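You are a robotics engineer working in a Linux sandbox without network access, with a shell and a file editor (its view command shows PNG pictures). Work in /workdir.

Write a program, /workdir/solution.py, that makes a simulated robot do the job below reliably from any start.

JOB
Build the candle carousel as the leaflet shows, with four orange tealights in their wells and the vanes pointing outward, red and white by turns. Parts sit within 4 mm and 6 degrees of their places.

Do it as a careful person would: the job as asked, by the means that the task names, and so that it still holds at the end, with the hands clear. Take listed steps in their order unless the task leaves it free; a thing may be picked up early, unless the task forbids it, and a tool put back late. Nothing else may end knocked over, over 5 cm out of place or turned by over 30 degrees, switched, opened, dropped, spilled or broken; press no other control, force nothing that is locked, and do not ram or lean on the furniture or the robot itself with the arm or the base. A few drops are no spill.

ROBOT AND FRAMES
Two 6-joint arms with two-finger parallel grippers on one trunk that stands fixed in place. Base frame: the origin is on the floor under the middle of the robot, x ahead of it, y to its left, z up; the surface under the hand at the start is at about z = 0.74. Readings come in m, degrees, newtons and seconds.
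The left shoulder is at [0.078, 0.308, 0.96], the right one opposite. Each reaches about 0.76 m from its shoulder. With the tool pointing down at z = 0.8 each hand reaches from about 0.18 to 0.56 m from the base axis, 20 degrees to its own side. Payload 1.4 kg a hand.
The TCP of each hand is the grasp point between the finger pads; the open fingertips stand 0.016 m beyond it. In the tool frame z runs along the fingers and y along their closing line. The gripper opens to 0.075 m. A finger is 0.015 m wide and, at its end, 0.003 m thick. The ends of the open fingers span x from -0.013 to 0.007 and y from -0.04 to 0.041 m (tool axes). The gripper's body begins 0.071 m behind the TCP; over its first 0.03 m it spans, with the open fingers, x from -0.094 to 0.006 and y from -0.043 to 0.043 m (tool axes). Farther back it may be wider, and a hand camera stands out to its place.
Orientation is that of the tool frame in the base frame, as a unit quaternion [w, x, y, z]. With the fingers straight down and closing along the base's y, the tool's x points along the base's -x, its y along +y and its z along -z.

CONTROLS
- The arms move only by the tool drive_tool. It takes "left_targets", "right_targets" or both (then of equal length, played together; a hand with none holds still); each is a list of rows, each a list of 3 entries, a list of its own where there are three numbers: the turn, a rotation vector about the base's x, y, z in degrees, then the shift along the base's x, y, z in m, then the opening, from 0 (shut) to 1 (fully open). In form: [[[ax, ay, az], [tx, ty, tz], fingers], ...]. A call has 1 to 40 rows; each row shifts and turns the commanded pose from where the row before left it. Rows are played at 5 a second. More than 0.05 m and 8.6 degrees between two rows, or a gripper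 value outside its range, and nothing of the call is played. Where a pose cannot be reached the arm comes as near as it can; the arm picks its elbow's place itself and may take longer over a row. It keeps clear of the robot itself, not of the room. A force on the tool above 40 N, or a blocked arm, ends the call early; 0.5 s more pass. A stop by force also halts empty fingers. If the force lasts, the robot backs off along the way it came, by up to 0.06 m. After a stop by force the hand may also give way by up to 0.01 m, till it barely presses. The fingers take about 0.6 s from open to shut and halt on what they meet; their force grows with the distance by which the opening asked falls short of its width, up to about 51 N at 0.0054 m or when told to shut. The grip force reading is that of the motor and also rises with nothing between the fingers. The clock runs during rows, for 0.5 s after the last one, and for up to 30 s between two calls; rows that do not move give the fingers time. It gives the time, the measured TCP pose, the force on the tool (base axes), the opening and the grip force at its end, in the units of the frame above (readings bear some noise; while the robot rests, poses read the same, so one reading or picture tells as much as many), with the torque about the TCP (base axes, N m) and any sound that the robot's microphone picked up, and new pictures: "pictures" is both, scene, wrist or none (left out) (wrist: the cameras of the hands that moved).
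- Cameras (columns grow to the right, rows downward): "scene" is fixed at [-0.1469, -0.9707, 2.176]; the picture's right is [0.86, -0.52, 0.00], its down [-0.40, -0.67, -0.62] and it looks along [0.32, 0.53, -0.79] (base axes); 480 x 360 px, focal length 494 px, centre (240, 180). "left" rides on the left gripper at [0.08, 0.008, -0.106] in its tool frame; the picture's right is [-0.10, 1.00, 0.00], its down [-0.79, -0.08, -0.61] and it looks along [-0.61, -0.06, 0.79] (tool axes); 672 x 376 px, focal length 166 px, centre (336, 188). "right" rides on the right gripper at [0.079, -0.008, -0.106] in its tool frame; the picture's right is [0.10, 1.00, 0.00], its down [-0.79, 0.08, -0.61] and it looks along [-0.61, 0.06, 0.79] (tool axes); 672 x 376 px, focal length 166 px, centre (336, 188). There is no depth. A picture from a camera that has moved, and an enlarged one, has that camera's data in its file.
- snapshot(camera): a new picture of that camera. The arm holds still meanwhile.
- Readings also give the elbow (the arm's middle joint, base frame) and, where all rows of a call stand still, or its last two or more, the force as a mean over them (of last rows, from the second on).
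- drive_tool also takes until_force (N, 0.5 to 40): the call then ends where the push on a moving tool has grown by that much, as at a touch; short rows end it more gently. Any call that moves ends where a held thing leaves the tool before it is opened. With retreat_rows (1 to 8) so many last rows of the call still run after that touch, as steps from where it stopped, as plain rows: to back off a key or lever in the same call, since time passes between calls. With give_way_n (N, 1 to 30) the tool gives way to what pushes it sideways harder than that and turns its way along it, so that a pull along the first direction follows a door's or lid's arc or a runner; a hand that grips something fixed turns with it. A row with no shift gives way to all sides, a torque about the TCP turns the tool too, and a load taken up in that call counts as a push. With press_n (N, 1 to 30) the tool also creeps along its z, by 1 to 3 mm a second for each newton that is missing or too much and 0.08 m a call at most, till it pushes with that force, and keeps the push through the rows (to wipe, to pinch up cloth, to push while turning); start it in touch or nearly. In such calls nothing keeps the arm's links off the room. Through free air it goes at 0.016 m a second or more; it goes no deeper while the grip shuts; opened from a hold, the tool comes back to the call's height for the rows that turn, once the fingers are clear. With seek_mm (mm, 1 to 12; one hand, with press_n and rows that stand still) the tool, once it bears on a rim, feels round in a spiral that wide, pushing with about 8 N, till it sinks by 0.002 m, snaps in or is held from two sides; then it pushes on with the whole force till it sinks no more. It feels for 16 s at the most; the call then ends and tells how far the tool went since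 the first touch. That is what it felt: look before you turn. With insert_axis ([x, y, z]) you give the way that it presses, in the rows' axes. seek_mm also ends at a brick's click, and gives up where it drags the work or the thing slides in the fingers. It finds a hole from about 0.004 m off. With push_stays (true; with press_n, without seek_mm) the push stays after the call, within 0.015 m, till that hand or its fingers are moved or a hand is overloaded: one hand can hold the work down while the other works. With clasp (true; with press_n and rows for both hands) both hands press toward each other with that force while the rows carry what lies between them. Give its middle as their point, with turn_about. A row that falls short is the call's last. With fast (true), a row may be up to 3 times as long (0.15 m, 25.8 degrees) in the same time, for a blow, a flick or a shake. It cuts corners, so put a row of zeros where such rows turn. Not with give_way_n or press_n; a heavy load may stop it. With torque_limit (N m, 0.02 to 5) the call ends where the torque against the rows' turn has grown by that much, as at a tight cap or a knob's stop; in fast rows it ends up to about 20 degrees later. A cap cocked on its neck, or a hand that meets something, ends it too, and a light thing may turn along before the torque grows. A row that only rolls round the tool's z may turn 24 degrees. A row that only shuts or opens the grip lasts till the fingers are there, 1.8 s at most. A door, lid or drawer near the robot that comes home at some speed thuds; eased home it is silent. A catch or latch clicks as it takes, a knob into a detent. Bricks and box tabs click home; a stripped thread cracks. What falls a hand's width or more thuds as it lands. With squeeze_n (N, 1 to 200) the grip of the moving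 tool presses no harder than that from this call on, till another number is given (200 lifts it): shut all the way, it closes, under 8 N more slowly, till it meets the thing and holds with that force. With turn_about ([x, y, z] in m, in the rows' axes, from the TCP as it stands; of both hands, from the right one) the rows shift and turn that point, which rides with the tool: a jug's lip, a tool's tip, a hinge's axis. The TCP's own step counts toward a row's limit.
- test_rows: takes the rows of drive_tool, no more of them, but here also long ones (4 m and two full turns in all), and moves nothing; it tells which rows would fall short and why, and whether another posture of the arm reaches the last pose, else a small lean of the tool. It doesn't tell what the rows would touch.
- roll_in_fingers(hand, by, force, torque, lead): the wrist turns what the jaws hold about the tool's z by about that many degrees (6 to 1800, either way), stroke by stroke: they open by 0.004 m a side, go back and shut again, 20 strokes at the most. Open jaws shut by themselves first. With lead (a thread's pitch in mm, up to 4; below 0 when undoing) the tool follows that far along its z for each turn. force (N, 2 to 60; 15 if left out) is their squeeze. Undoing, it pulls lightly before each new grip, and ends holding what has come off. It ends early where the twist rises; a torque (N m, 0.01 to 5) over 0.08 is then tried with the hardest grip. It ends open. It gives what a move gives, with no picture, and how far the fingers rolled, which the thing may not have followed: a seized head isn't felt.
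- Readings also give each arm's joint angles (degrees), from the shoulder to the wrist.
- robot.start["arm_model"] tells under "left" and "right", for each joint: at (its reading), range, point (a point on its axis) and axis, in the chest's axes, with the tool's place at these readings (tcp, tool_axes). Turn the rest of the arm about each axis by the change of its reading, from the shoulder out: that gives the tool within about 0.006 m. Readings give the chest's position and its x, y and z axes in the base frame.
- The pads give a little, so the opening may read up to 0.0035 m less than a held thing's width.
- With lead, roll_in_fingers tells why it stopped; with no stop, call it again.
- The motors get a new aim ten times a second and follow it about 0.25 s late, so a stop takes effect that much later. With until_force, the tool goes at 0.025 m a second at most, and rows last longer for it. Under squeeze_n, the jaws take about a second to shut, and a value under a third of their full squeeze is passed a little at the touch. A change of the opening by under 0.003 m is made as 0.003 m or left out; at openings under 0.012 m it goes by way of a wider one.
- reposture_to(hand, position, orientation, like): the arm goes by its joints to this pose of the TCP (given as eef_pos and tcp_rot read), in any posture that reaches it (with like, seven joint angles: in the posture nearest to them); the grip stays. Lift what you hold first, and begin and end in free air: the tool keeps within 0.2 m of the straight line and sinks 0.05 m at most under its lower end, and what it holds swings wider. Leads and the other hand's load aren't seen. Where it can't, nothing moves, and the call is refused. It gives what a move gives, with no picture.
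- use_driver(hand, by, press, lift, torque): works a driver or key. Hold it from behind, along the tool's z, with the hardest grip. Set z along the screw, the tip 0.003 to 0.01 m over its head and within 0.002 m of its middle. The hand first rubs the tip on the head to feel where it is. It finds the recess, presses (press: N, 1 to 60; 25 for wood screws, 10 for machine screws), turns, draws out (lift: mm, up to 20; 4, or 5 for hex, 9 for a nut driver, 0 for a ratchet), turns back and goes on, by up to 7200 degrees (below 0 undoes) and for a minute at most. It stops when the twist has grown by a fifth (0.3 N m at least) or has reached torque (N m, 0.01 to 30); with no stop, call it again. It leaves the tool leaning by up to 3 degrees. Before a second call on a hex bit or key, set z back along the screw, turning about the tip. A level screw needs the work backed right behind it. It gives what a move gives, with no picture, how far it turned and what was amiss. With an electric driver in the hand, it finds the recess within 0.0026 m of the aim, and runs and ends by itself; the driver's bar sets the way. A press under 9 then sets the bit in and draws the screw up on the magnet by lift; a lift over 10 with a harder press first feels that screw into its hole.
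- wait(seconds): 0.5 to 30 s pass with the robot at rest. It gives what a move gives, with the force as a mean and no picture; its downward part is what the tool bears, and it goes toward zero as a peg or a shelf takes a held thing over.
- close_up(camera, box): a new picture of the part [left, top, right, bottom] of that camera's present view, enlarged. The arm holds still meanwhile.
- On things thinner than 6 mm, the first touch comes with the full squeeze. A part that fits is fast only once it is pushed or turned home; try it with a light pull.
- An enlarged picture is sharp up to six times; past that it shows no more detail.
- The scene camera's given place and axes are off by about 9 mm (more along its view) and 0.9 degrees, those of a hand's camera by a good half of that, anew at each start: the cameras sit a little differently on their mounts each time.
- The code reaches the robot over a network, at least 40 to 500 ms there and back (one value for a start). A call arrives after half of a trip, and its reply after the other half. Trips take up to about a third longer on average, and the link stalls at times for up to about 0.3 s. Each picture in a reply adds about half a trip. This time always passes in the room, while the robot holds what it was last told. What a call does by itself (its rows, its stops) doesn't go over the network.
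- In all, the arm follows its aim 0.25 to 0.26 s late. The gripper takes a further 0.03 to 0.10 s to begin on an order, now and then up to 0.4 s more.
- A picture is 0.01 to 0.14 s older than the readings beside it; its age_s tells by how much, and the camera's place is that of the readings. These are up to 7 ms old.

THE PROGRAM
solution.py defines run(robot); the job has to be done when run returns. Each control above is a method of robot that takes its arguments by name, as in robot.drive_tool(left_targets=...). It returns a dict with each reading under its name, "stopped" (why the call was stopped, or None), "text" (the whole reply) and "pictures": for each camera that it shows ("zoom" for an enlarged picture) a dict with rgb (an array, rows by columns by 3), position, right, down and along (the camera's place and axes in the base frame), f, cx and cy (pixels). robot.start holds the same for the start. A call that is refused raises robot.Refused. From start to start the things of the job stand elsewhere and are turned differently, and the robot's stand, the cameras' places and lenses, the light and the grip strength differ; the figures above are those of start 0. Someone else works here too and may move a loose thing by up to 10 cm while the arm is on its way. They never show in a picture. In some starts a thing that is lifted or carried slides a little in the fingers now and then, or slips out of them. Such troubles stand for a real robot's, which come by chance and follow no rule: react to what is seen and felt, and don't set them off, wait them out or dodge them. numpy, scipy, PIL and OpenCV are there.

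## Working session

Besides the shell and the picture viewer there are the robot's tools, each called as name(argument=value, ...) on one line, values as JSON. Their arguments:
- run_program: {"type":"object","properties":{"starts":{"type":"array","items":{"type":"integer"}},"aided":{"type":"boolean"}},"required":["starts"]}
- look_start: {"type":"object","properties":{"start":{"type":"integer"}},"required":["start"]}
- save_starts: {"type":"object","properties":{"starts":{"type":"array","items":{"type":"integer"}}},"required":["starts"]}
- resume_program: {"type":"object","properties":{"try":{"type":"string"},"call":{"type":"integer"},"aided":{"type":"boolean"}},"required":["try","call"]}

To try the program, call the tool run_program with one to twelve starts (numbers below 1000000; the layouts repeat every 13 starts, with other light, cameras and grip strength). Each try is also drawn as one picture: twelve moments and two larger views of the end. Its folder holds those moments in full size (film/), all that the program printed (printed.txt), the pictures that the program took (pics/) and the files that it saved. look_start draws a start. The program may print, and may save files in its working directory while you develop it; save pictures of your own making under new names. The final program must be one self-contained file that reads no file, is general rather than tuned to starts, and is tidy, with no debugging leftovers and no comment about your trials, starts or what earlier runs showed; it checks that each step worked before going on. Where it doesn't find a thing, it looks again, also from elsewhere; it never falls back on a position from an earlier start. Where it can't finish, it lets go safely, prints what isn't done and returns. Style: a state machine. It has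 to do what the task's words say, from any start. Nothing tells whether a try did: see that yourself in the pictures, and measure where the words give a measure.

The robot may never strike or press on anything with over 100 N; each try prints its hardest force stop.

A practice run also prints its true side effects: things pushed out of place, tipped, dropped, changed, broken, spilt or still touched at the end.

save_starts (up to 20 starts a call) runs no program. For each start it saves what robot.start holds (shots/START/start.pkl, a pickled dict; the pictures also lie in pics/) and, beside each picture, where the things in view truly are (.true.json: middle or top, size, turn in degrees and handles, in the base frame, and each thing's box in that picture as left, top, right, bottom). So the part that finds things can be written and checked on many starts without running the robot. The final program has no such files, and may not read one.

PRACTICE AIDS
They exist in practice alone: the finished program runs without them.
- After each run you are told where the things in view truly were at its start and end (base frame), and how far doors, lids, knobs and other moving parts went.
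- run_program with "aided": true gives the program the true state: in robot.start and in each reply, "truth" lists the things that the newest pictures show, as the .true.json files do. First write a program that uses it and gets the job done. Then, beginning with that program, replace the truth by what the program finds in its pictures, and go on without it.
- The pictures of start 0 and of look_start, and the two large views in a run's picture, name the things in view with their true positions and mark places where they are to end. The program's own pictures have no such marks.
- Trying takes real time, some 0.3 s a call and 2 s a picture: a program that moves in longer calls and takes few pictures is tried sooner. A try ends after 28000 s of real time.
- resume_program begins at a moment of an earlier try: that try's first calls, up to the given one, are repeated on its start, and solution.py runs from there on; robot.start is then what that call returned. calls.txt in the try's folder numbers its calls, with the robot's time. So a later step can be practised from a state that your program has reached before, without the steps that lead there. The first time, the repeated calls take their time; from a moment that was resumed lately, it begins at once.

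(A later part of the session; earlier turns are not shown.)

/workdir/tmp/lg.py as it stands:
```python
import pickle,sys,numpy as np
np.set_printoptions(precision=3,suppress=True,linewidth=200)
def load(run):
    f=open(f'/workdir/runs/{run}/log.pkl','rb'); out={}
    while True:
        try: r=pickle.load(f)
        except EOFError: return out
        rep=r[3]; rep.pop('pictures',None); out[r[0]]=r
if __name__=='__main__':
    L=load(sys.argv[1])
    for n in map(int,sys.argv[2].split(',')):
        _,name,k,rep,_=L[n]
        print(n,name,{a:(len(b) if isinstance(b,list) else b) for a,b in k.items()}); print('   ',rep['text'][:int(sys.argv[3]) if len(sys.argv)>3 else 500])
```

```bash
cd /workdir && cat src/f_arm.py
```

```text
# ---------------------------------------------------------------- arms

OPEN, SHUT, FINGERTIP = 0.075, 0.003, 0.016
STANDOFF, HOVER = 0.035, 0.022
JOINT_SETS = [list(s) for n in range(7) for s in itertools.combinations(range(6), n)]


@functools.lru_cache(maxsize=None)
def jaws_shape(opening):
    """Both fingers in the tool frame; the opening is in mm."""
    s = Shape()
    stations = [(16, -5, 0, 2.65), (1.7, -17.6, 0, 5.2), (-10.9, -29.1, 0.75, 7.4), (-26, -42.6, 1.6, 13.7),
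                (-36, -53, 2.2, 17.9), (-50, -90, 3.1, 23.7)]
    for side in (1, -1):
        rings = [[(x, side * (opening / 2 + y), z) for x, y in ((6, inner), (back, inner), (back, outer), (6, outer))]
                 for z, back, inner, outer in stations]
        for a, b in zip(rings, rings[1:]):
            s.prism(a, b, 'dark', lambda p, q: p[2] == q[2] == 16 or (p[2] != q[2] and (q[2] > -40 or p[0] > 0)))
        s.box((-94, side * opening / 2, -70), (6, side * (opening / 2 + 28), -50), None)
    return s.done()


def jaws(width):
    return jaws_shape(round(width / MM))


def palm_shape():
    """The rail, the camera's rod and the camera."""
    s = Shape(3)
    s.box((-94, -45, -101), (6, 45, -70), None)
    s.box((-20, -13, -114), (45, 13, -98), None)
    s.box((45, -23, -124), (99, 23, -89), None)
    return s.done()


PALM = palm_shape()


class Arm(Node):
    """One arm. As a frame it is the tool, where it truly is; q are the true joint angles."""

    # The filter's flaws per joint: offset, sag under the load, play, and what is left over.
    FLAWS = np.array([[1.0, 1.0, 1.2, 2.5, 2.5, 2.5], [0, 0.08, 0.1, 0.5, 0.7, 0],
                      [0.04, 0.05, 0.05, 0.04, 0.04, 0.05], [0.13, 0.17, 0.25, 0.35, 0.25, 0.3]]) * RAD
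    USUAL = np.array([[0] * 6, [0, 0.05, 0, 0.3, 0.4, 0], [-0.14, -0.05, -0.03, -0.04, -0.06, 0], [0] * 6]) * RAD
    # How far the aim has to lead a joint before it moves up or down against its friction: unloaded, and per N m.
    FRICTION = np.array([[0.57, 0.39, 0.36, 1.03, 1.25, 0.84], [-0.51, -0.35, -0.82, -1.13, -1.19, -0.86]]) * RAD
    BINDING = np.array([[0, 0.12, 0.12, 0.37, 0, 0], [0, -0.2, -0.11, -0.2, 0, 0]]) * RAD
    SCATTER = np.array([0.08, 0.09, 0.15, 0.13, 0.08, 0.1]) * RAD
    SPAN = np.array([[-110, -70, 27, -90, 14, -120], [110, 120, 160, 90, 166, 120]]) * RAD
    RADII = np.array([0.045] * 4 + [0.04] * 5 + [0.042, 0.04, 0.04, 0.034, 0.034])

    def __init__(self, robot, side, belief):
        self.robot, self.side, self.sign, self.belief = robot, side, 1 if side == 'left' else -1, belief
        start = robot.start
        self.chain = Chain(start['arm_model'][side], pose(np.array(start['chest axes']).T, start['chest position']))
        self.shoulder = self.chain.points[0]
        lever = carry(-self.shoulder)
        self.parent = Node(belief, np.eye(4), None, lever @ doubt([1.5, 1.5, 5], [0.4, 0.7, 0.05]) @ lever.T)
        self.flaws = self.USUAL.copy()
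        self.slot = belief.enrol(self, np.diag(self.FLAWS.ravel() ** 2))
        self.mount = pose(frame([-0.609, -0.06 * self.sign, 0.791], [-0.097 * self.sign, 0.9953, 0]),
                          [0.0798, 0.008 * self.sign, -0.1061])
        self.camera = Node(belief, self.mount, self, doubt([5, 3.5, 5], 0.6))
        self.motors, self.play = None, np.zeros(6)
        self.read(start)
        self.aims_at(self.motors, 0)
        self.opening, self.friction, self.cast = 1.0, self.FRICTION.copy(), np.zeros(2)
        self.partner = self.held = self.grip = None

    @property
    def load(self):
        return self.held and (self.held.shape, self.held.local)

    def absorb(self, step):
        self.flaws += step.reshape(4, 6)
        self.place()

    def place(self):
        self.q = self.motors + (self.flaws * self.weights).sum(0)
        self.local, self.J = self.chain.jacobian(self.q)
        self.low = np.maximum(self.chain.low, self.SPAN[0]) + self.flaws[0]
        self.high = np.minimum(self.chain.high, self.SPAN[1]) + self.flaws[0]

    def own_jacobian(self):
        return np.hstack([self.J * w for w in self.weights])

    def loads(self, q):
        """The torque of the arm's own weight at each joint."""
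        T, P, A = self.chain.links(q)
        places = np.array([P[0], *((P[1:4] + P[2:5]) / 2), P[5], apply(T, (-0.044, 0, -0.09))])
        beyond = np.triu(np.ones((6, 6))) * [0, 1.24, 0.85, 0.46, 0.35, 0.6]
        levers = beyond @ places - beyond.sum(1)[:, None] * P
        return 9.81 * (levers[:, 0] * A[:, 1] - levers[:, 1] * A[:, 0])

    def follow(self, T, q):
        """Takes in where the motors are, from the tool's pose as read and rough joint angles."""
        guess, J = self.chain.jacobian(q)
        trust = np.repeat([1e4, 1e3], 3)
        q = q + np.linalg.lstsq(np.vstack([J * trust[:, None], np.eye(6) * 1.5e3]),
                                np.r_[gap(guess, T) * trust, np.zeros(6)], rcond=None)[0]
        if self.motors is not None:
            moved = q - self.motors
            self.play = np.clip(self.play + moved / (0.15 * RAD) * (np.abs(moved) > 0.05 * RAD), -1, 1)
            keep = np.exp(-((np.abs(moved) + 0.3 * np.abs(moved).max()) / (25 * RAD)) ** 1.3)
            self.flaws[3] *= keep
            self.unsettle(keep)
        self.motors, self.weights = q, np.array([np.ones(6), self.loads(q), self.play, np.ones(6)])
        self.place()

    def unsettle(self, keep):
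        self.belief.fade(slice(self.slot.stop - 6, self.slot.stop), keep, np.diag((1 - keep ** 2) * self.FLAWS[3] ** 2))

    def read(self, reply):
        self.width = reply[self.side + '_gripper_width']
        self.follow(from_reading(reply[self.side + '_eef_pos'], reply[self.side + '_tcp_rot']),
                    np.array(reply[self.side + '_joint angles'])[Chain.JOINTS] * RAD)

    def pose_at(self, q):
        return self.parent.T @ self.chain.forward(q)

    def balls(self, q):
        """The tool's pose, and the middles of balls that cover the links."""
        T, P, A = self.chain.links(q)
        motor = unit(P[4] - P[5] - (P[4] - P[5]) @ A[5] * A[5])
        middles = [*np.linspace(P[1], P[2], 5)[1:], *np.linspace(P[2], P[3], 6)[1:], P[4] + 0.025 * motor, P[4],
                   (P[3] + P[5]) / 2, P[5] - 0.01 * T[:3, 2], P[5] + 0.02 * T[:3, 2]]
        return self.parent.T @ T, apply(self.parent.T, middles)

    def solve(self, T):
        """Joint angles for one pose or many, and how far they are from their ends and from awkward postures."""
        q = self.chain.inverse(inv(self.parent.T) @ T)
        return q, np.nan_to_num(np.minimum(q - self.low, self.high - q).min(-1), nan=-1.0)

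    def lens(self, T=None):
        whole = self.robot.start['pictures'][self.side]
        C = self.camera.T if T is None else T @ self.camera.local
        return Lens(C, whole['f'], whole['rgb'].shape[1::-1], (whole['cx'], whole['cy']))

    def view(self, picture):
        C = pose(frame(picture['along'], picture['right']), picture['position'])
        self.follow(C @ inv(self.mount), self.motors)
        return View(picture, self.camera.T, self.cast)

    def look(self, points, border=0.008):
        """A picture that shows the points as large as is of use."""
        lens = self.lens()
        uv, depth = lens.project(np.atleast_2d(points))
        scale = lens.f / np.maximum(depth, 0.03)
        low = np.clip(uv - border * scale[:, None], 0, lens.size).min(0)
        high = np.clip(uv + border * scale[:, None], 0, lens.size).max(0)
        half = lens.size / 2 * min(1, max(*((high - low) / lens.size), 1 / 6, 0.2 * MM * scale.mean()))
        centre = np.clip((low + high) / 2, half, lens.size - half)
        box = [int(round(x)) for x in (*(centre - half), *(centre + half))]
        return self.view(self.robot.close_up(camera=self.side, box=box)['pictures']['zoom'])

    def drive(self, aims, **options):
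        """Plays the motors' aims, in rows that are short enough. The robot adds up the rows as it rounds them."""
        rows = []
        for aim in np.clip(aims, self.chain.low + 0.3 * RAD, self.chain.high - 0.3 * RAD):
            step = gap(self.command, self.chain.forward(aim))
            count = int(max(np.linalg.norm(step[:3]) / 0.044, np.linalg.norm(step[3:]) / (7.6 * RAD))) + 1
            for q in np.linspace(self.aim, aim, count + 1)[1:]:
                step = gap(self.command, self.chain.forward(q))
                shift, turn = np.round(step[:3], 4), np.round(step[3:] / RAD, 2)
                rows.append([turn.tolist(), shift.tolist(), self.opening])
                self.command = nudged(self.command, np.r_[shift, turn * RAD])
            self.aim = aim
        for first in range(0, len(rows), 40):
            reply = self.robot.drive_tool(**{self.side + '_targets': rows[first:first + 40]}, **options)
            self.read(reply)
            if reply['stopped']:
                for arm in (self, self.partner):
                    arm.aims_at(arm.motors, 4)
                raise Setback(f'the {self.side} arm was stopped: {reply["stopped"]}')
            if 'out of reach' in reply['text']:
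                self.aims_at(self.motors + self.lead(0, self.q), 6)
                raise Setback(f'the {self.side} arm fell short')

    def aims_at(self, aim, astray):
        """Takes note of where the robot aims the motors; the next astray moves are to show that more exactly."""
        self.aim, self.command, self.astray, self.leaning = aim.copy(), self.chain.forward(aim), astray, np.zeros(6)

    def lead(self, way, q):
        """How far the aim has to lead the joints for them to move that way (1 or -1), or to stay put (0)."""
        up, down = self.friction + self.BINDING * np.abs(self.loads(q))
        return (up + down) / 2 + way * (up - down) / 2

    def motor_step(self, q):
        return q - self.q - self.flaws[1] * (self.loads(q) - self.weights[1])

    def move(self, path, pace=0.04):
        """Runs through the joint angles of path, each joint led by its friction; pace is in m a row."""
        goals = [self.motors] + [self.motors + self.motor_step(q) for q in path]
        steps = [gap(self.chain.forward(a), self.chain.forward(b)) for a, b in zip(goals, goals[1:])]
        marks = np.cumsum([0] + [max(np.linalg.norm(s[:3]), 0.33 * np.linalg.norm(s[3:]), 1e-6) for s in steps])
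        times = np.linspace(0, 1, int(1.35 * marks[-1] / pace) + 3)
        times = marks[-1] * (0.3 * times + 0.7 * times ** 2 * (3 - 2 * times))
        ways = np.diff(goals, axis=0)
        ways = np.sign(ways) * (np.abs(ways) > 0.04 * RAD)
        aims = [np.array([np.interp(t, marks, column) for column in np.transpose(goals)]) for t in times]
        legs = np.minimum(np.searchsorted(marks, times, 'right'), len(ways)) - 1
        aims = [q + self.lead(ways[leg], q) for leg, q in zip(legs, aims)]
        self.leaning = np.zeros(6)
        self.drive(aims + [aims[-1]] * 3 + [goals[-1] + self.lead(0, goals[-1])])
        note('move', self.side, (goals[-1] - goals[0]) / RAD, (self.motors - goals[-1]) / RAD)
        miss = (goals[-1] - self.motors) * (np.abs(goals[-1] - goals[0]) > 1 * RAD)
        if self.astray:
            self.aims_at(self.aim - self.astray / 10 * miss, self.astray - 1)
        else:
            self.friction += 0.2 * np.clip(miss, -0.6 * RAD, 0.6 * RAD) * (ways[-1] == [[1], [-1]])
            self.friction = np.clip(self.friction, self.FRICTION - 0.6 * RAD, self.FRICTION + 0.6 * RAD)

    def relax(self):
        """Aims each joint where it is, so that the arm neither creeps nor presses on anything."""
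        self.leaning = np.zeros(6)
        self.drive([self.motors + self.lead(0, self.q)] * 2)

    def fingers(self, width, squeeze=10):
        self.opening = min(1.0, width / OPEN)
        self.drive([self.aim] * (3 if width else 7), squeeze_n=squeeze)

    def glide(self, T, pace=0.008, wholly=True):
        """Goes straight to the pose T; if not wholly, then as far as the arm can."""
        step = gap(self.T, T)
        count = int(np.linalg.norm(step[:3]) / 0.009) + 1
        q, room = self.solve(np.array([nudged(self.T, step * (k + 1) / count) for k in range(count)]))
        reached = np.minimum.accumulate(room) > -1 * RAD
        if not reached[-1 if wholly else 0] or (wholly and room[-1] < 0.5 * RAD):
            raise Setback(f'the {self.side} arm cannot reach')
        self.move(list(q[reached]), pace)

    def withdraw(self):
        """Draws the fingers back along themselves."""
        self.glide(backed(self.T, STANDOFF), wholly=False)

    def best_step(self, point, step, weights):
        """Joint steps for a small step of a point of the hand; weights @ error tells how much an error matters.
        A joint that is left stuck stays exact, so only those move that gain more than they scatter."""
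        J = weights @ carry(point - self.T[:3, 3]) @ np.kron(np.eye(2), self.parent.T[:3, :3]) @ self.J
        want, options = weights @ step, []
        scatter = self.SCATTER / (1, 1, math.sin(self.q[2] / 2), 1, 1, 1)
        for joints in JOINT_SETS:
            A, dq = J[:, joints], np.zeros(6)
            dq[joints] = np.linalg.solve(A.T @ A + 300 * np.eye(len(joints)), A.T @ want)
            cost = ((J @ dq - want) ** 2).sum() + ((A * scatter[joints]) ** 2).sum() + 0.3 * len(joints)
            outside = (np.minimum(self.q + dq - self.low, self.high - self.q - dq)[joints] < 0).any()
            options.append((cost + 1e3 * outside, joints, dq))
        return min(options, key=lambda option: option[0])[2]

    def nudge(self, point, step, weights):
        """Takes such a step if it does any good. A joint is first led a little short; while it goes on the same way,
        it keeps leaning on its friction."""
        dq = self.best_step(point, step, weights)
        if not dq.any():
            return False
        way, q = np.sign(dq), self.q + dq
        note('before nudge', self)
        dq = self.motor_step(q) * np.abs(way)
        going_on = (way == self.leaning) & (way != 0)
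        aim = np.where(going_on, self.aim, self.motors + self.lead(way, q) - way * 0.15 * RAD) + dq
        self.drive(np.linspace(aim - dq, aim, int(np.linalg.norm(step[:3]) / 0.004) + 2)[1:])
        self.leaning = way
        note('nudge', dq / RAD, (self.motors - Dev.motors) / RAD, going_on * 1)
        return True
```

```bash
cd /workdir && ./py tmp/lg.py 033_start1508 571,572,573,574,575,576,577,578 1200
```

```text
571 drive_tool {'right_targets': 2}
    clock: 964.5
left_eef_pos: [0.5248, 0.0176, 0.9859]
left_tcp_rot: [0.323, 0.287, 0.827, -0.361]
left_wrist_force: [0.7, -1.2, -0.4]
left_wrist_torque: [-0.01, -0.01, 0.04]
left_gripper_width: 0.0683
left_gripper_force: 0.1
left_joint angles: [20.4, 32.6, 0.0, 77.0, 22.9, 51.8, -0.5]
left_elbow: [0.2121, 0.2429, 1.182]
right_eef_pos: [0.442, -0.0674, 0.937]
right_tcp_rot: [0.219, 0.2, 0.953, -0.07]
right_wrist_force: [-7.4, -5.4, -2.0]
right_wrist_torque: [-0.02, -0.09, -0.07]
right_gripper_width: 0.007
right_gripper_force: 41.7
right_joint angles: [35.7, 34.1, 0.0, 69.9, 64.2, 114.0, 56.9]
right_elbow: [0.1961, -0.2019, 1.1791]
right joints allow a turn about the tool's z of: [60.0, 0.0]
chest position: [0.0, 0.0001, 0.9599]
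chest axes: [[1.0, 0.0, 0.0], [0.0, 1.0, 0.0], [0.0, 0.0, 1.0]]
572 drive_tool {'right_targets': 2}
    clock: 965.8
left_eef_pos: [0.5248, 0.0176, 0.9859]
left_tcp_rot: [0.323, 0.287, 0.827, -0.361]
left_wrist_force: [1.6, 0.2, -0.8]
left_wrist_torque: [-0.01, 0.0, 0.01]
left_gripper_width: 0.0683
left_gripper_force: 0.0
left_joint angles: [20.4, 32.6, 0.0, 77.0, 22.9, 51.8, -0.5]
left_elbow: [0.2121, 0.2429, 1.182]
right_eef_pos: [0.4424, -0.0677, 0.9362]
right_tcp_rot: [0.218, 0.199, 0.953, -0.071]
right_wrist_force: [-6.2, -4.4, -1.1]
right_wrist_torque: [-0.08, -0.02, -0.04]
right_gripper_width: 0.007
right_gripper_force: 40.9
right_joint angles: [35.6, 34.2, 0.0, 69.9, 64.1, 114.0, 56.7]
right_elbow: [0.1971, -0.2019, 1.178]
right joints allow a turn about the tool's z of: [60.0, 0.0]
chest position: [0.0, 0.0001, 0.9599]
chest axes: [[1.0, 0.0, 0.0], [0.0, 1.0, 0.0], [0.0, 0.0, 1.0]]
573 drive_tool {'right_targets': 2}
    clock: 966.8
left_eef_pos: [0.5248, 0.0176, 0.986]
left_tcp_rot: [0.323, 0.287, 0.827, -0.361]
left_wrist_force: [0.9, -0.5, -0.4]
left_wrist_torque: [-0.01, -0.01, 0.01]
left_gripper_width: 0.0683
left_gripper_force: 0.1
left_joint angles: [20.4, 32.6, 0.0, 77.0, 22.9, 51.8, -0.5]
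left_elbow: [0.2121, 0.2429, 1.182]
right_eef_pos: [0.4424, -0.0675, 0.9362]
right_tcp_rot: [0.219, 0.199, 0.953, -0.07]
right_wrist_force: [-6.0, -4.0, -0.8]
right_wrist_torque: [-0.07, 0.0, -0.04]
right_gripper_width: 0.007
right_gripper_force: 41.5
right_joint angles: [35.6, 34.2, 0.0, 69.9, 64.1, 114.0, 56.7]
right_elbow: [0.1971, -0.2019, 1.178]
right hand out of reach, approached as far as the arm can: row 1 (row 1: the arm would meet the other arm; short by 0.005 m and 1.0 degrees)
right joints allow a turn about the tool's z of: [60.0, 0.0]
chest position: [0.0, 0.0001, 0.9599]
chest axes: [[1.0, 0.0, 0.0], [0.0, 1.0, 0.0], [0.0, 0.0, 1.0]]
574 drive_tool {'left_targets': 2}
    clock: 968.0
left_eef_pos: [0.5248, 0.0176, 0.986]
left_tcp_rot: [0.323, 0.287, 0.827, -0.361]
left_wrist_force: [0.9, 0.5, -0.2]
left_wrist_torque: [-0.04, 0.01, -0.03]
left_gripper_width: 0.0683
left_gripper_force: 0.0
left_joint angles: [20.4, 32.6, 0.0, 77.0, 22.9, 51.8, -0.5]
left_elbow: [0.2121, 0.2429, 1.182]
right_eef_pos: [0.4424, -0.0675, 0.9362]
right_tcp_rot: [0.219, 0.199, 0.953, -0.07]
right_wrist_force: [-6.3, -3.9, -1.2]
right_wrist_torque: [-0.06, -0.03, -0.04]
right_gripper_width: 0.007
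right_gripper_force: 41.7
right_joint angles: [35.6, 34.2, 0.0, 69.9, 64.1, 114.0, 56.7]
right_elbow: [0.1971, -0.2019, 1.178]
left joints allow a turn about the tool's z of: [0.0, -120.0]
chest position: [0.0, 0.0001, 0.9599]
chest axes: [[1.0, 0.0, 0.0], [0.0, 1.0, 0.0], [0.0, 0.0, 1.0]]
575 drive_tool {'right_targets': 2}
    clock: 969.3
left_eef_pos: [0.5249, 0.0176, 0.9861]
left_tcp_rot: [0.323, 0.287, 0.827, -0.361]
left_wrist_force: [0.4, 0.7, -0.1]
left_mean force: [0.56, -0.09, -0.04]
left_wrist_torque: [-0.01, -0.01, -0.02]
left_gripper_width: 0.0683
left_gripper_force: 0.0
left_joint angles: [20.4, 32.6, 0.0, 77.0, 22.9, 51.8, -0.5]
left_elbow: [0.2121, 0.2429, 1.182]
right_eef_pos: [0.4425, -0.0674, 0.9362]
right_tcp_rot: [0.219, 0.199, 0.953, -0.07]
right_wrist_force: [-5.2, -4.2, -0.7]
right_mean force: [-5.79, -4.23, -0.94]
right_wrist_torque: [-0.05, -0.01, -0.02]
right_gripper_width: 0.007
right_gripper_force: 41.4
right_joint angles: [35.6, 34.2, 0.0, 69.8, 64.1, 114.0, 56.7]
right_elbow: [0.1971, -0.2019, 1.178]
right joints allow a turn about the tool's z of: [60.0, 0.0]
chest position: [0.0, 0.0001, 0.9599]
chest axes: [[1.0, 0.0, 0.0], [0.0, 1.0, 0.0], [0.0, 0.0, 1.0]]
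576 drive_tool {'left_targets': 12}
    clock: 970.3
left_eef_pos: [0.5249, 0.0176, 0.9861]
left_tcp_rot: [0.323, 0.287, 0.827, -0.361]
left_wrist_force: [0.0, -0.5, -0.3]
left_wrist_torque: [-0.03, 0.0, -0.01]
left_gripper_width: 0.0683
left_gripper_force: 0.0
left_joint angles: [20.4, 32.6, 0.0, 77.0, 22.9, 51.8, -0.5]
left_elbow: [0.212, 0.2428, 1.1829]
left hand out of reach, approached as far as the arm can: row 1 (row 1: the arm would meet the other arm; short by 0.011 m and 1.0 degrees)
right_eef_pos: [0.4425, -0.0674, 0.9361]
right_tcp_rot: [0.219, 0.199, 0.953, -0.07]
right_wrist_force: [-6.3, -3.7, -1.5]
right_wrist_torque: [-0.06, 0.03, -0.05]
right_gripper_width: 0.007
right_gripper_force: 41.3
right_joint angles: [35.6, 34.3, 0.0, 69.8, 64.1, 114.0, 56.7]
right_elbow: [0.1971, -0.2019, 1.178]
left joints allow a turn about the tool's z of: [0.0, -120.0]
chest position: [0.0, 0.0001, 0.9599]
chest axes: [[1.0, 0.0, 0.0], [0.0, 1.0, 0.0], [0.0, 0.0, 1.0]]
577 drive_tool {'right_targets': 13}
    clock: 971.2
left_eef_pos: [0.5249, 0.0176, 0.9862]
left_tcp_rot: [0.323, 0.287, 0.827, -0.361]
left_wrist_force: [-0.2, -0.2, 0.0]
left_wrist_torque: [0.01, -0.02, -0.02]
left_gripper_width: 0.0683
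left_gripper_force: 0.0
left_joint angles: [20.4, 32.6, 0.0, 77.0, 22.9, 51.8, -0.5]
left_elbow: [0.212, 0.2428, 1.1829]
right_eef_pos: [0.4425, -0.0674, 0.9361]
right_tcp_rot: [0.219, 0.199, 0.953, -0.07]
right_wrist_force: [-6.4, -4.9, -0.9]
right_wrist_torque: [-0.05, -0.03, -0.07]
right_gripper_width: 0.007
right_gripper_force: 41.3
right_joint angles: [35.6, 34.3, 0.0, 69.8, 64.1, 114.0, 56.7]
right_elbow: [0.1971, -0.2019, 1.178]
right hand out of reach, approached as far as the arm can: row 1 (row 1: the arm would meet the other arm; short by 0.008 m and 2.0 degrees)
right joints allow a turn about the tool's z of: [60.0, 0.0]
chest position: [0.0, 0.0001, 0.9599]
chest axes: [[1.0, 0.0, 0.0], [0.0, 1.0, 0.0], [0.0, 0.0, 1.0]]
578 drive_tool {'left_targets': 2}
    clock: 972.5
left_eef_pos: [0.5249, 0.0176, 0.9862]
left_tcp_rot: [0.323, 0.287, 0.827, -0.361]
left_wrist_force: [1.3, 0.7, -0.2]
left_mean force: [0.52, -0.2, -0.27]
left_wrist_torque: [0.0, 0.0, 0.03]
left_gripper_width: 0.0683
left_gripper_force: 0.0
left_joint angles: [20.4, 32.6, 0.0, 77.0, 22.9, 51.8, -0.5]
left_elbow: [0.212, 0.2428, 1.1829]
right_eef_pos: [0.4426, -0.0674, 0.9361]
right_tcp_rot: [0.219, 0.199, 0.953, -0.07]
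right_wrist_force: [-5.3, -4.3, -1.3]
right_mean force: [-5.53, -4.22, -0.69]
right_wrist_torque: [-0.09, 0.01, -0.01]
right_gripper_width: 0.007
right_gripper_force: 41.0
right_joint angles: [35.6, 34.3, 0.0, 69.8, 64.1, 114.0, 56.7]
right_elbow: [0.1971, -0.2019, 1.178]
left joints allow a turn about the tool's z of: [0.0, -120.0]
chest position: [0.0, 0.0001, 0.9599]
chest axes: [[1.0, 0.0, 0.0], [0.0, 1.0, 0.0], [0.0, 0.0, 1.0]]
```

```bash
cd /workdir && cat src/i_skills.py
```

```text
# ---------------------------------------------------------------- what the hands can do

def tolerances(shift, turn, R=np.eye(3)):
    """Weights for an error in pose, from how much of it (mm, degrees) can be borne along the axes of R."""
    return np.linalg.inv(np.sqrt(doubt(shift, turn))) @ np.kron(np.eye(2), R.T)


def about(point, origin, covariance):
    """A covariance that is given at a point, restated at a frame's origin."""
    return carry(origin - point) @ covariance @ carry(origin - point).T


class Hands:
    """The skills of both arms."""

    def __init__(self, robot):
        self.robot, self.scene = robot, Scene(robot)

    def room(self, arm):
        other = arm.partner
        return Room(self.scene, arm, (other.q, other.width))

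    def travel(self, arm, q):
        if np.isnan(q).any():
            raise Setback(f'the {arm.side} arm cannot reach')
        if np.abs(q - arm.q).max() > 1 * RAD:
            arm.move(self.room(arm).route(q, arm.width, arm.load), 0.03 if arm.held else 0.04)

    def park(self, arm):
        q = arm.solve(home_pose(arm))[0]
        if np.abs(q - arm.q).max() > 8 * RAD:
            self.travel(arm, q)

    def face(self, arm, point, distance, rate, sights):
        self.travel(arm, vantage(self.scene, arm, point, distance, rate, sights))

    def nearer_arm(self, point):
        return min(self.scene.arms, key=lambda arm: np.linalg.norm(point - arm.shoulder))

    def sight_fingers(self, arm, width):
        """Measures where the fingers are in their camera's view."""
        arm.fingers(width)
        shape = jaws_shape(arm.width / MM)
        tips = apply(arm.T, [(x, y * arm.width / 2, z) for y in (1, -1) for x, z in ((6e-3, FINGERTIP), (6e-3, -0.03))])
        return self.scene.measure(arm, arm.look(tips, 0.02), arm, shape, 0.6)

    def calibrate(self, arm):
        """Looks at the base in very different postures, and at the fingers, to learn the arm's flaws."""
        scene, postures, sighted, widths = self.scene, [arm.q], 0, [0.03, 0.05, 0.075]

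        def novelty(ways, q):
            unlike = np.linalg.norm((q[:, None] - np.array(postures)) * (1, 1, 1, 1, 1.2, 0.6), axis=2).min(1)
            return from_above(55)(ways, q) - 3 * np.minimum(unlike, 0.6 + 0.15 * sighted)

        for _ in range(12):
            self.face(arm, scene.base.middle, 0.26, novelty, [scene.base.sight()])
            postures.append(arm.q)
            sighted += scene.sight_base(arm, scene.look(arm, scene.base, scene.base.corners))
            if widths and self.sight_fingers(arm, widths[-1]):
                widths.pop()
            if sighted >= 6 and not widths:
                break
        if sighted < 4 or len(widths) > 2:
            raise Setback(f'the {arm.side} camera does not make out the base or the fingers')

    def search_spot(self, point, half, ways=(), anywhere=False):
        """Searches a square of the table for all that is missing, from another side than the ways; gives its own."""
        scene, arm = self.scene, self.nearer_arm(point)
        zone = np.array([(x, y, 0) for x in (-1, 0, 1) for y in (-1, 0, 1)]) * half + (*point[:2], TABLE + 0.03)
        self.park(arm.partner)
        self.face(arm, zone[4], 0.08 + 1.6 * half, from_above(62, ways, 35), [(zone, None)])
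        view = arm.look(zone, 0.01)
        for thing in scene.of_kind(*FLAT):
            if thing.known:
                scene.measure(arm, view, thing, thing.shape, 0.65)
        scene.scan(arm, view, anywhere=anywhere)
        return unit(zone[4] - view.eye)

    def inspect(self, arm, thing):
        """Looks at a loose thing from near by and from two sides; tells whether it is there.
        Where the picture suits another pose better than the one believed, that one is taken."""
        scene, views, first = self.scene, [], thing.T
        for _ in range(4):
            ways = [unit(thing.middle - view.eye) for view in views]
            self.face(arm, thing.middle, 0.14 + 0.7 * thing.shape.radius, from_above(52, ways), [thing.sight()])
            view = scene.look(arm, thing, thing.corners, 0.02)
            followed = bool(views) and scene.track(arm, view, thing, doubt(3, 5))
            both = [view] + (views[-2:] + [view]) * bool(views)
            mark = scene.judge(thing, thing.T, [view], doubt(1, 1))[0] if followed else 0
            guesses = [first] + [thing.T] * bool(views) + scene.guesses(view, thing, apply(thing.T, thing.kind.heart))
            best, T = highest(scene.judge(thing, T, both) for T in guesses)
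            note('inspect', thing.kind.name, round(mark, 2), round(best, 2))
            if max(mark, best) < 0.7 * thing.kind.mark:
                break
            if best > mark + 0.03:
                mark, T = best, thing.kind.nearest(T, thing.T)
                thing.reset(T, None, doubt(2, 3) if views else scene.first_doubt(thing.kind, view, T))
                followed = scene.measure(arm, view, thing, thing.shape)
            views.append(view)
            if followed and len(views) > 1 and mark > thing.kind.mark - 0.02 * len(views):
                scene.settle(thing)
                return True
        thing.local = first
        return False

    def look_round(self, arm, part):
        """Makes sure of a part's rack and of the loose things near it; those that have gone are no longer known."""
        scene, balls = self.scene, self.room(arm).balls
        near = [t for t in scene.loose() if t.known and t is not part and np.linalg.norm(t.middle - part.middle) < 0.13]
        view = arm.look(np.vstack([t.corners for t in near])) if near else None
        for thing in near:
            points, _ = thing.sight()
            in_view = view.inside(view.project(points)[0]).all()
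            if in_view and hidden_share(scene, arm, arm.T, balls, points, thing) < 0.25:
                thing.known = scene.track(arm, view, thing, doubt(3, 6))
        if board := scene.rack_of(part):
            scene.track(arm, arm.look(board.corners), board, doubt((8, 8, 0.1), (0.05, 0.05, 3)))

    def reach_in(self, arm, part, grip, opening, guide, slack):
        """Brings the open fingers to a grip on the part, with the camera on the guide: the part or what bears it."""
        arm.fingers(opening)
        self.travel(arm, arm.solve(backed(part.T @ grip.G, STANDOFF))[0])
        for distance in (0.014, 0):
            if not self.scene.track(arm, self.scene.look(arm, guide, guide.corners), guide, slack):
                raise Setback(f'the {guide.kind.name} is not where it was')
            arm.glide(backed(part.T @ grip.G, distance))
        for _ in range(6):
            if not arm.nudge(arm.T[:3, 3], gap(arm.T, part.T @ grip.G), tolerances((1.2, 1.5, 1), 2.5, arm.T[:3, :3])):
                break

    def take(self, arm, part, grip, squeeze):
        """Shuts the fingers on the part."""
        self.reach_in(arm, part, grip, grip.wide, part, doubt(2, 3))
        note('grasp', arm, part, grip)
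        arm.fingers(0, squeeze)
        note('width', round(arm.width / MM, 1), round(grip.width / MM, 1))
        if not grip.fits(arm.width):
            arm.fingers(grip.wide)
            part.loosen(doubt(4, 8))
            raise Setback(f'the fingers missed the {part.kind.name}')

    def own(self, arm, part, grip):
        """From now on the part rides in the hand, centred and squared by the pads."""
        part.attach(arm)
        pinch = apply(part.local @ grip.G, (0, 0, FINGERTIP - 0.004))
        across = grip.G[:3, 1]
        if grip.askew and (arm.width < 0.0095 or (arm.width < 0.0122 and abs(across[2]) > 0.8)):
            across = np.sign(across) * (EY if arm.width < 0.0095 else EZ)
        local = turn_about(pinch, swing(part.local[:3, :3] @ across, EY)) @ part.local
        local = shifted(local, -pinch[1] * EY)
        covariance = doubt(2, 10) if grip.askew else doubt((1.2, 0.4, 1.2), (1.2, 3, 1.2))
        part.reset(local, arm, about(pinch, local[:3, 3], covariance))
        arm.held, arm.grip = part, grip

    def feel_held(self, arm):
        if not arm.grip.fits(arm.width):
            raise Setback(f'the {arm.held.kind.name} is no longer in the grip')

    def sight_held(self, arm, view, holder, tries=20):
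        """Measures the part in the holder's hand, which may have slid in the fingers; more tries search farther."""
        part = holder.held
        slide = doubt(3, 15) if holder.grip.askew else doubt((4, 0.6, 4), (3, 10, 3))
        return self.scene.track(arm, view, part, about(FINGERTIP * EZ, part.local[:3, 3], slide * tries / 20), tries)

    def check_held(self, arm):
        """After a move: the part is still in the hand, and where. If need be, the other camera comes to look."""
        scene, part, helper = self.scene, arm.held, arm.partner
        self.feel_held(arm)
        part.loosen(about(FINGERTIP * EZ, part.local[:3, 3], doubt((0.4, 0.1, 0.4), (0.3, 0.8, 0.3))))
        view = scene.look(arm, part, part.corners, 0.012)
        if self.sight_held(arm, view, arm) or self.sight_held(arm, view, arm, 80):
            return
        self.face(helper, part.middle, 0.18, from_above(30, [unit(part.middle - view.eye)]), [part.sight()])
        if not self.sight_held(helper, scene.look(helper, part, part.corners, 0.03), arm, 120):
            raise Vanished(f'the {part.kind.name} does not show in the hand')

    def lies_still(self, arm, board):
        """Whether the board shows where it was, to the arm's camera or else to the other one."""
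        for eye in (arm, arm.partner):
            if eye is not arm:
                self.face(eye, board.middle, 0.28, from_above(45), [board.sight()])
            if self.scene.measure(eye, eye.look(board.corners), board, board.shape, 0.68):
                return True
        return False

    def pick_up(self, arm, part, grip):
        """Takes the part and lifts it. Out of a rack it is drawn with a light grip, which does not wedge it
        in its hole; if the rack comes along all the same, both are set down again."""
        board = self.scene.rack_of(part)
        self.take(arm, part, grip, 8 if board else part.kind.squeeze)
        self.own(arm, part, grip)
        low = arm.T
        arm.glide(shifted(low, STANDOFF * EZ), 0.006, wholly=False)
        if board and not self.lies_still(arm, board):
            arm.glide(low, 0.005)
            self.let_go(arm)
            board.known = False
            raise Setback(f'the {part.kind.name} sticks in its rack')
        if board:
            arm.fingers(0, part.kind.squeeze)
        self.check_held(arm)
        if board and clearance(part.shape, part.T, board.shape, board.T, 0.01) < 0.008:
            arm.glide(shifted(arm.T, 0.02 * EZ), 0.006, wholly=False)

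    def push(self, part):
        """Pushes a part with shut fingers to where it should be easier to take."""
        arm, A, way, T = push_for(self.scene, part)
        note('push', arm.side, A[:3, 3], A[:3, 2], way, gap(part.T, T) / np.repeat([MM, RAD], 3))
        self.park(arm.partner)
        self.reach_in(arm, part, Grip(inv(part.T) @ A, SHUT), SHUT, part, doubt(2, 3))
        part.reset(T, None, doubt((8, 8, 2), (8, 8, 20)))
        arm.glide(shifted(arm.T, way), 0.005, wholly=False)
        arm.glide(shifted(backed(arm.T, STANDOFF), -0.1 * way), wholly=False)

    def pass_on(self, giver, grip, meeting):
        """Hands the held part to the other arm."""
        taker, part = giver.partner, giver.held
        self.park(taker)
        self.travel(giver, giver.solve(meeting)[0])
        self.check_held(giver)
        self.take(taker, part, grip, part.kind.squeeze)
        giver.fingers(giver.grip.loose)
        self.own(taker, part, grip)
        giver.held = None
        giver.withdraw()
        self.park(giver)
        self.check_held(taker)

    def sight_host(self, arm, view, host):
        if host in self.scene.of_kind(*PLAY):
            return self.scene.track(arm, view, host, PLAY[host.kind])
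        return self.scene.measure(arm, view, host, host.shape)

    def watch(self, arm, holder, seat):
        """One picture of the held part at its seat; tells whether both were made out."""
        scene, part, host = self.scene, holder.held, seat.host
        near = [p for p in part.corners if np.linalg.norm(p - seat.mouth) < 0.13]
        view = scene.look(arm, host, [*near, *(seat.mouth + 0.035 * np.vstack([np.eye(3), -np.eye(3)]))])
        found = self.sight_host(arm, view, host)
        if self.sight_held(arm, view, holder) and found:
            return True
        if host.kind is BASE and not found:
            scene.sight_base(arm, scene.look(arm, host, host.corners, 0.08))
        return False

    def steer(self, arm, seat, spin, height, weights, enough=0.0):
        """One step that takes the held part toward that height over its seated pose, unless it is near enough
        or no step would help; tells whether one was taken."""
        part, (T, slant) = arm.held, seat.course(arm, arm.q, height)
        tip, shear = apply(part.T, seat.tip), np.eye(6)
        shear[:2, 2] = -slant[:2]
        step = carry(tip - part.T[:3, 3]) @ gap(part.T, T @ spin)
        note('steer', round((height - seat.depth) / MM), shear @ step / np.repeat([MM, RAD], 3))
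        return np.linalg.norm(weights @ shear @ step) > enough and arm.nudge(tip, step, weights @ shear)

    def line_up(self, arm, seat, spin):
        """Brings the part's tip to just over the mouth of its seat. One camera alone is unsure of depth,
        so the other arm's camera watches from the side."""
        part, helper = arm.held, arm.partner
        self.park(helper)
        q, grip = arm.q, spin @ inv(part.local)
        for _ in range(2):
            q = arm.solve(seat.course(arm, q, seat.depth + HOVER)[0] @ grip)[0]
        self.travel(arm, q)
        self.check_held(arm)
        self.watch(arm, arm, seat)
        weights = tolerances((seat.leeway, seat.leeway, 2), (1.1, 1.1, 2 if part.kind in VANES else 30))
        ways, seen, height = [unit(seat.mouth - arm.camera.T[:3, 3])], False, 0.006
        for enough in np.linspace(0.9, 2.1, 10):
            if not seen:
                sights = [thing.sight(seat.mouth) for thing in (part, seat.host)]
                self.face(helper, seat.mouth + 0.008 * EZ, 0.15, from_above(30, ways[:1], 75, ways[1:]), sights)
                ways.append(unit(seat.mouth - helper.camera.T[:3, 3]))
            seen = self.watch(helper, arm, seat)
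            self.watch(arm, arm, seat)
            if np.linalg.norm(seat.miss(part)[:2]) > 0.025:
                raise Setback(f'the place for the {part.kind.name} is not where it was')
            steps, goal = 0, seat.depth + height
            while seen and steps < 9 and self.steer(arm, seat, spin, goal, weights, 0.5 if steps else enough):
                steps += 1
            if steps:
                arm.relax()
            elif seen and height < 0.006:
                return
            height = 0.004 if seen else height
        raise Setback(f'the {part.kind.name} cannot be lined up with its place')

    def lower(self, arm, seat, spin):
        """Lowers the lined-up part into its seat, till it is home or goes no farther."""
        part, stalls = arm.held, 0
        note('enter', arm, part, seat)
        while stalls < 4 and seat.miss(part)[2] > seat.fall + 0.0005:
            height = seat.miss(part)[2]
            inside = seat.depth - height
            goal = max(min(height - 0.8 * min(inside, 0.025), seat.depth) - 0.003, seat.fall - 0.0015)
            leeway = max(seat.leeway, 1.2 * (inside > 0.002))
            shifts = (leeway, leeway, 0.7 + 0.15 * np.clip(goal, 0, max(inside, 0)) / MM)
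            self.steer(arm, seat, spin, goal, tolerances(shifts, (1.4, 1.4, 3 if part.kind in VANES else 30)))
            self.feel_held(arm)
            stalls += seat.miss(part)[2] > 0.7 * height + 0.3 * goal
        note('pushed', arm, part, seat)
        arm.relax()

    def insert(self, arm, seat, spin):
        """Lowers the part until the cameras show it home. One that sticks well inside is better let go than pulled."""
        part = arm.held
        for _ in range(3):
            self.lower(arm, seat, spin)
            if seat.host.kind in PLAY:
                seat.host.loosen(PLAY[seat.host.kind] / 4)
            for eye in (arm.partner, arm):
                self.watch(eye, arm, seat)
            note('pushed', arm, part, seat)
            height = seat.miss(part)[2]
            if height < min(seat.fall + 0.0018, seat.depth - 0.0015):
                return
            if height > seat.depth - (0.0005 if part.kind is TEALIGHT else 0.0015):
                break
        if height > seat.depth - 0.006:
            raise Setback(f'the {part.kind.name} does not go in')

    def level_rotor(self, arm, seat):
        """The hub may rest tipped on the spindle's point. The finial, set upright and pressed on it, levels it."""
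        part, hub = arm.held, seat.host
        righting = turn_about(apply(hub.parent.T, 150 * MM * EZ), swing(hub.T[:3, 2], EZ))
        hub.local = inv(hub.parent.T) @ righting @ hub.T
        goal = FINIAL.nearest(seat.raised(-0.002), part.T)
        for _ in range(4):
            note('level', gap(part.T, goal) / np.repeat([MM, RAD], 3))
            arm.nudge(part.T[:3, 3], gap(part.T, goal), tolerances(0.7, (0.6, 0.6, 30)))
        note('level', gap(part.T, goal) / np.repeat([MM, RAD], 3))
        arm.relax()
        hub.loosen(PLAY[HUB] / 4)

    def let_go(self, arm, host=None):
        part, arm.held = arm.held, None
        part.attach(host)
        part.loosen(doubt(1.5, 3))
        arm.fingers(arm.grip.loose)
        arm.withdraw()

    def lay_down(self, arm):
        self.park(arm.partner)
        T = resting_place(self.scene, arm)
        self.travel(arm, arm.solve(shifted(T, STANDOFF * EZ))[0])
        arm.glide(T, 0.005)
        self.let_go(arm)

    def sits(self, seat, part):
        """Whether the part is believed to be in its seat, within the play that it has there."""
        shift = np.linalg.norm(seat.miss(part))
        turn = part.kind.turn_between(part.T, seat.T) if part.kind in VANES else angle(part.T[:3, 2], seat.T[:3, 2])
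        note('seated', part, seat, (shift / MM, turn / RAD))
        return shift < (0.0035 if part.kind is TREE else 0.0028) and turn < 5.5 * RAD

    def confirm(self, seat, part):
        """Looks whether a part sits in its seat: first from where the hands are, then from other sides."""
        scene, ways = self.scene, []
        for attempt in range(3):
            seen = 0
            for arm in scene.arms:
                if attempt:
                    rate, sights = from_above(40, ways[-1:], 60, ways[:-1]), [part.sight(), seat.host.sight(seat.mouth)]
                    with contextlib.suppress(Setback):
                        self.face(arm, part.middle, 0.13 + 0.7 * part.shape.radius, rate, sights)
                view = scene.look(arm, part, [*part.corners, *(seat.mouth + 0.04 * np.vstack([np.eye(3), -np.eye(3)]))])
                ways.append(unit(part.middle - view.eye))
                self.sight_host(arm, view, seat.host)
                seen += scene.track(arm, view, part, doubt(2, 5))
            if seen and self.sits(seat, part):
                return True
            if not seen and part.kind in VANES:
                self.sight_rotor(self.scene.arms[attempt % 2], seat.host)
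        return False

    def sight_carousel(self, arm):
        """Looks afresh where the base stands, and at the shaky parts on it."""
        scene, base = self.scene, self.scene.base
        self.face(arm, base.middle, 0.28, from_above(42), [base.sight()])
        scene.sight_base(arm, scene.look(arm, base, base.corners, 0.06))
        for thing in scene.of_kind(*PLAY):
            if thing.seat:
                upright = pose(frame(EZ, thing.local[:3, 0]), thing.seat.local[:3, 3])
                thing.reset(upright, thing.parent, PLAY[thing.kind])
                if thing.kind is HUB:
                    self.sight_rotor(arm, thing)

    def sight_rotor(self, arm, hub):
        """Finds how the hub is turned: roughly from its vanes, then from its sockets."""
        scene, vanes = self.scene, [t for t in self.scene.of_kind(*VANES) if t.parent is hub]
        rim = np.array([hub.T[:3, 3] + 0.105 * heading(a) for a in np.arange(12) * math.pi / 6])
        self.face(arm, hub.T[:3, 3], 0.19, from_above(55), [(rim, None), hub.sight()])
        view, masks = arm.look(rim), [(jaws(a.width).pieces + PALM.pieces[:2], a.T) for a in scene.arms]

        def agreement(spin):
            with hub.supposed(hub.spun(spin)):
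                return sum(likeness(view, vane.kind, vane.T, masks) for vane in vanes) - 0.03 * abs(spin)

        spin = max(np.arange(-180, 180, 4) * RAD, key=agreement)
        note('rotor', round(spin / RAD), round(agreement(spin), 2), len(vanes))
        hub.local = hub.spun(spin)
        hub.loosen(PLAY[HUB])
        if not self.sight_host(arm, view, hub):
            raise Setback('the hub is not made out')

    def turn_hub(self, hub, turn):
        """Straddles a seated vane with open fingers and swings the hub round by it, as far as the arm can."""
        arm, vane, grip, reach = fork_for(self.scene, hub, turn)
        note('fork', arm.side, round(turn / RAD), round(reach / RAD))
        self.park(arm.partner)
        self.reach_in(arm, vane, grip, grip.loose, hub, PLAY[HUB])
        arm.move(list(arm.solve(swept(vane.T @ grip.G, hub, reach)[1][1:])[0]), 0.008)
        hub.local = hub.spun(reach - np.sign(reach) * 5 * RAD)
        arm.withdraw()
        self.sight_rotor(arm, hub)
```

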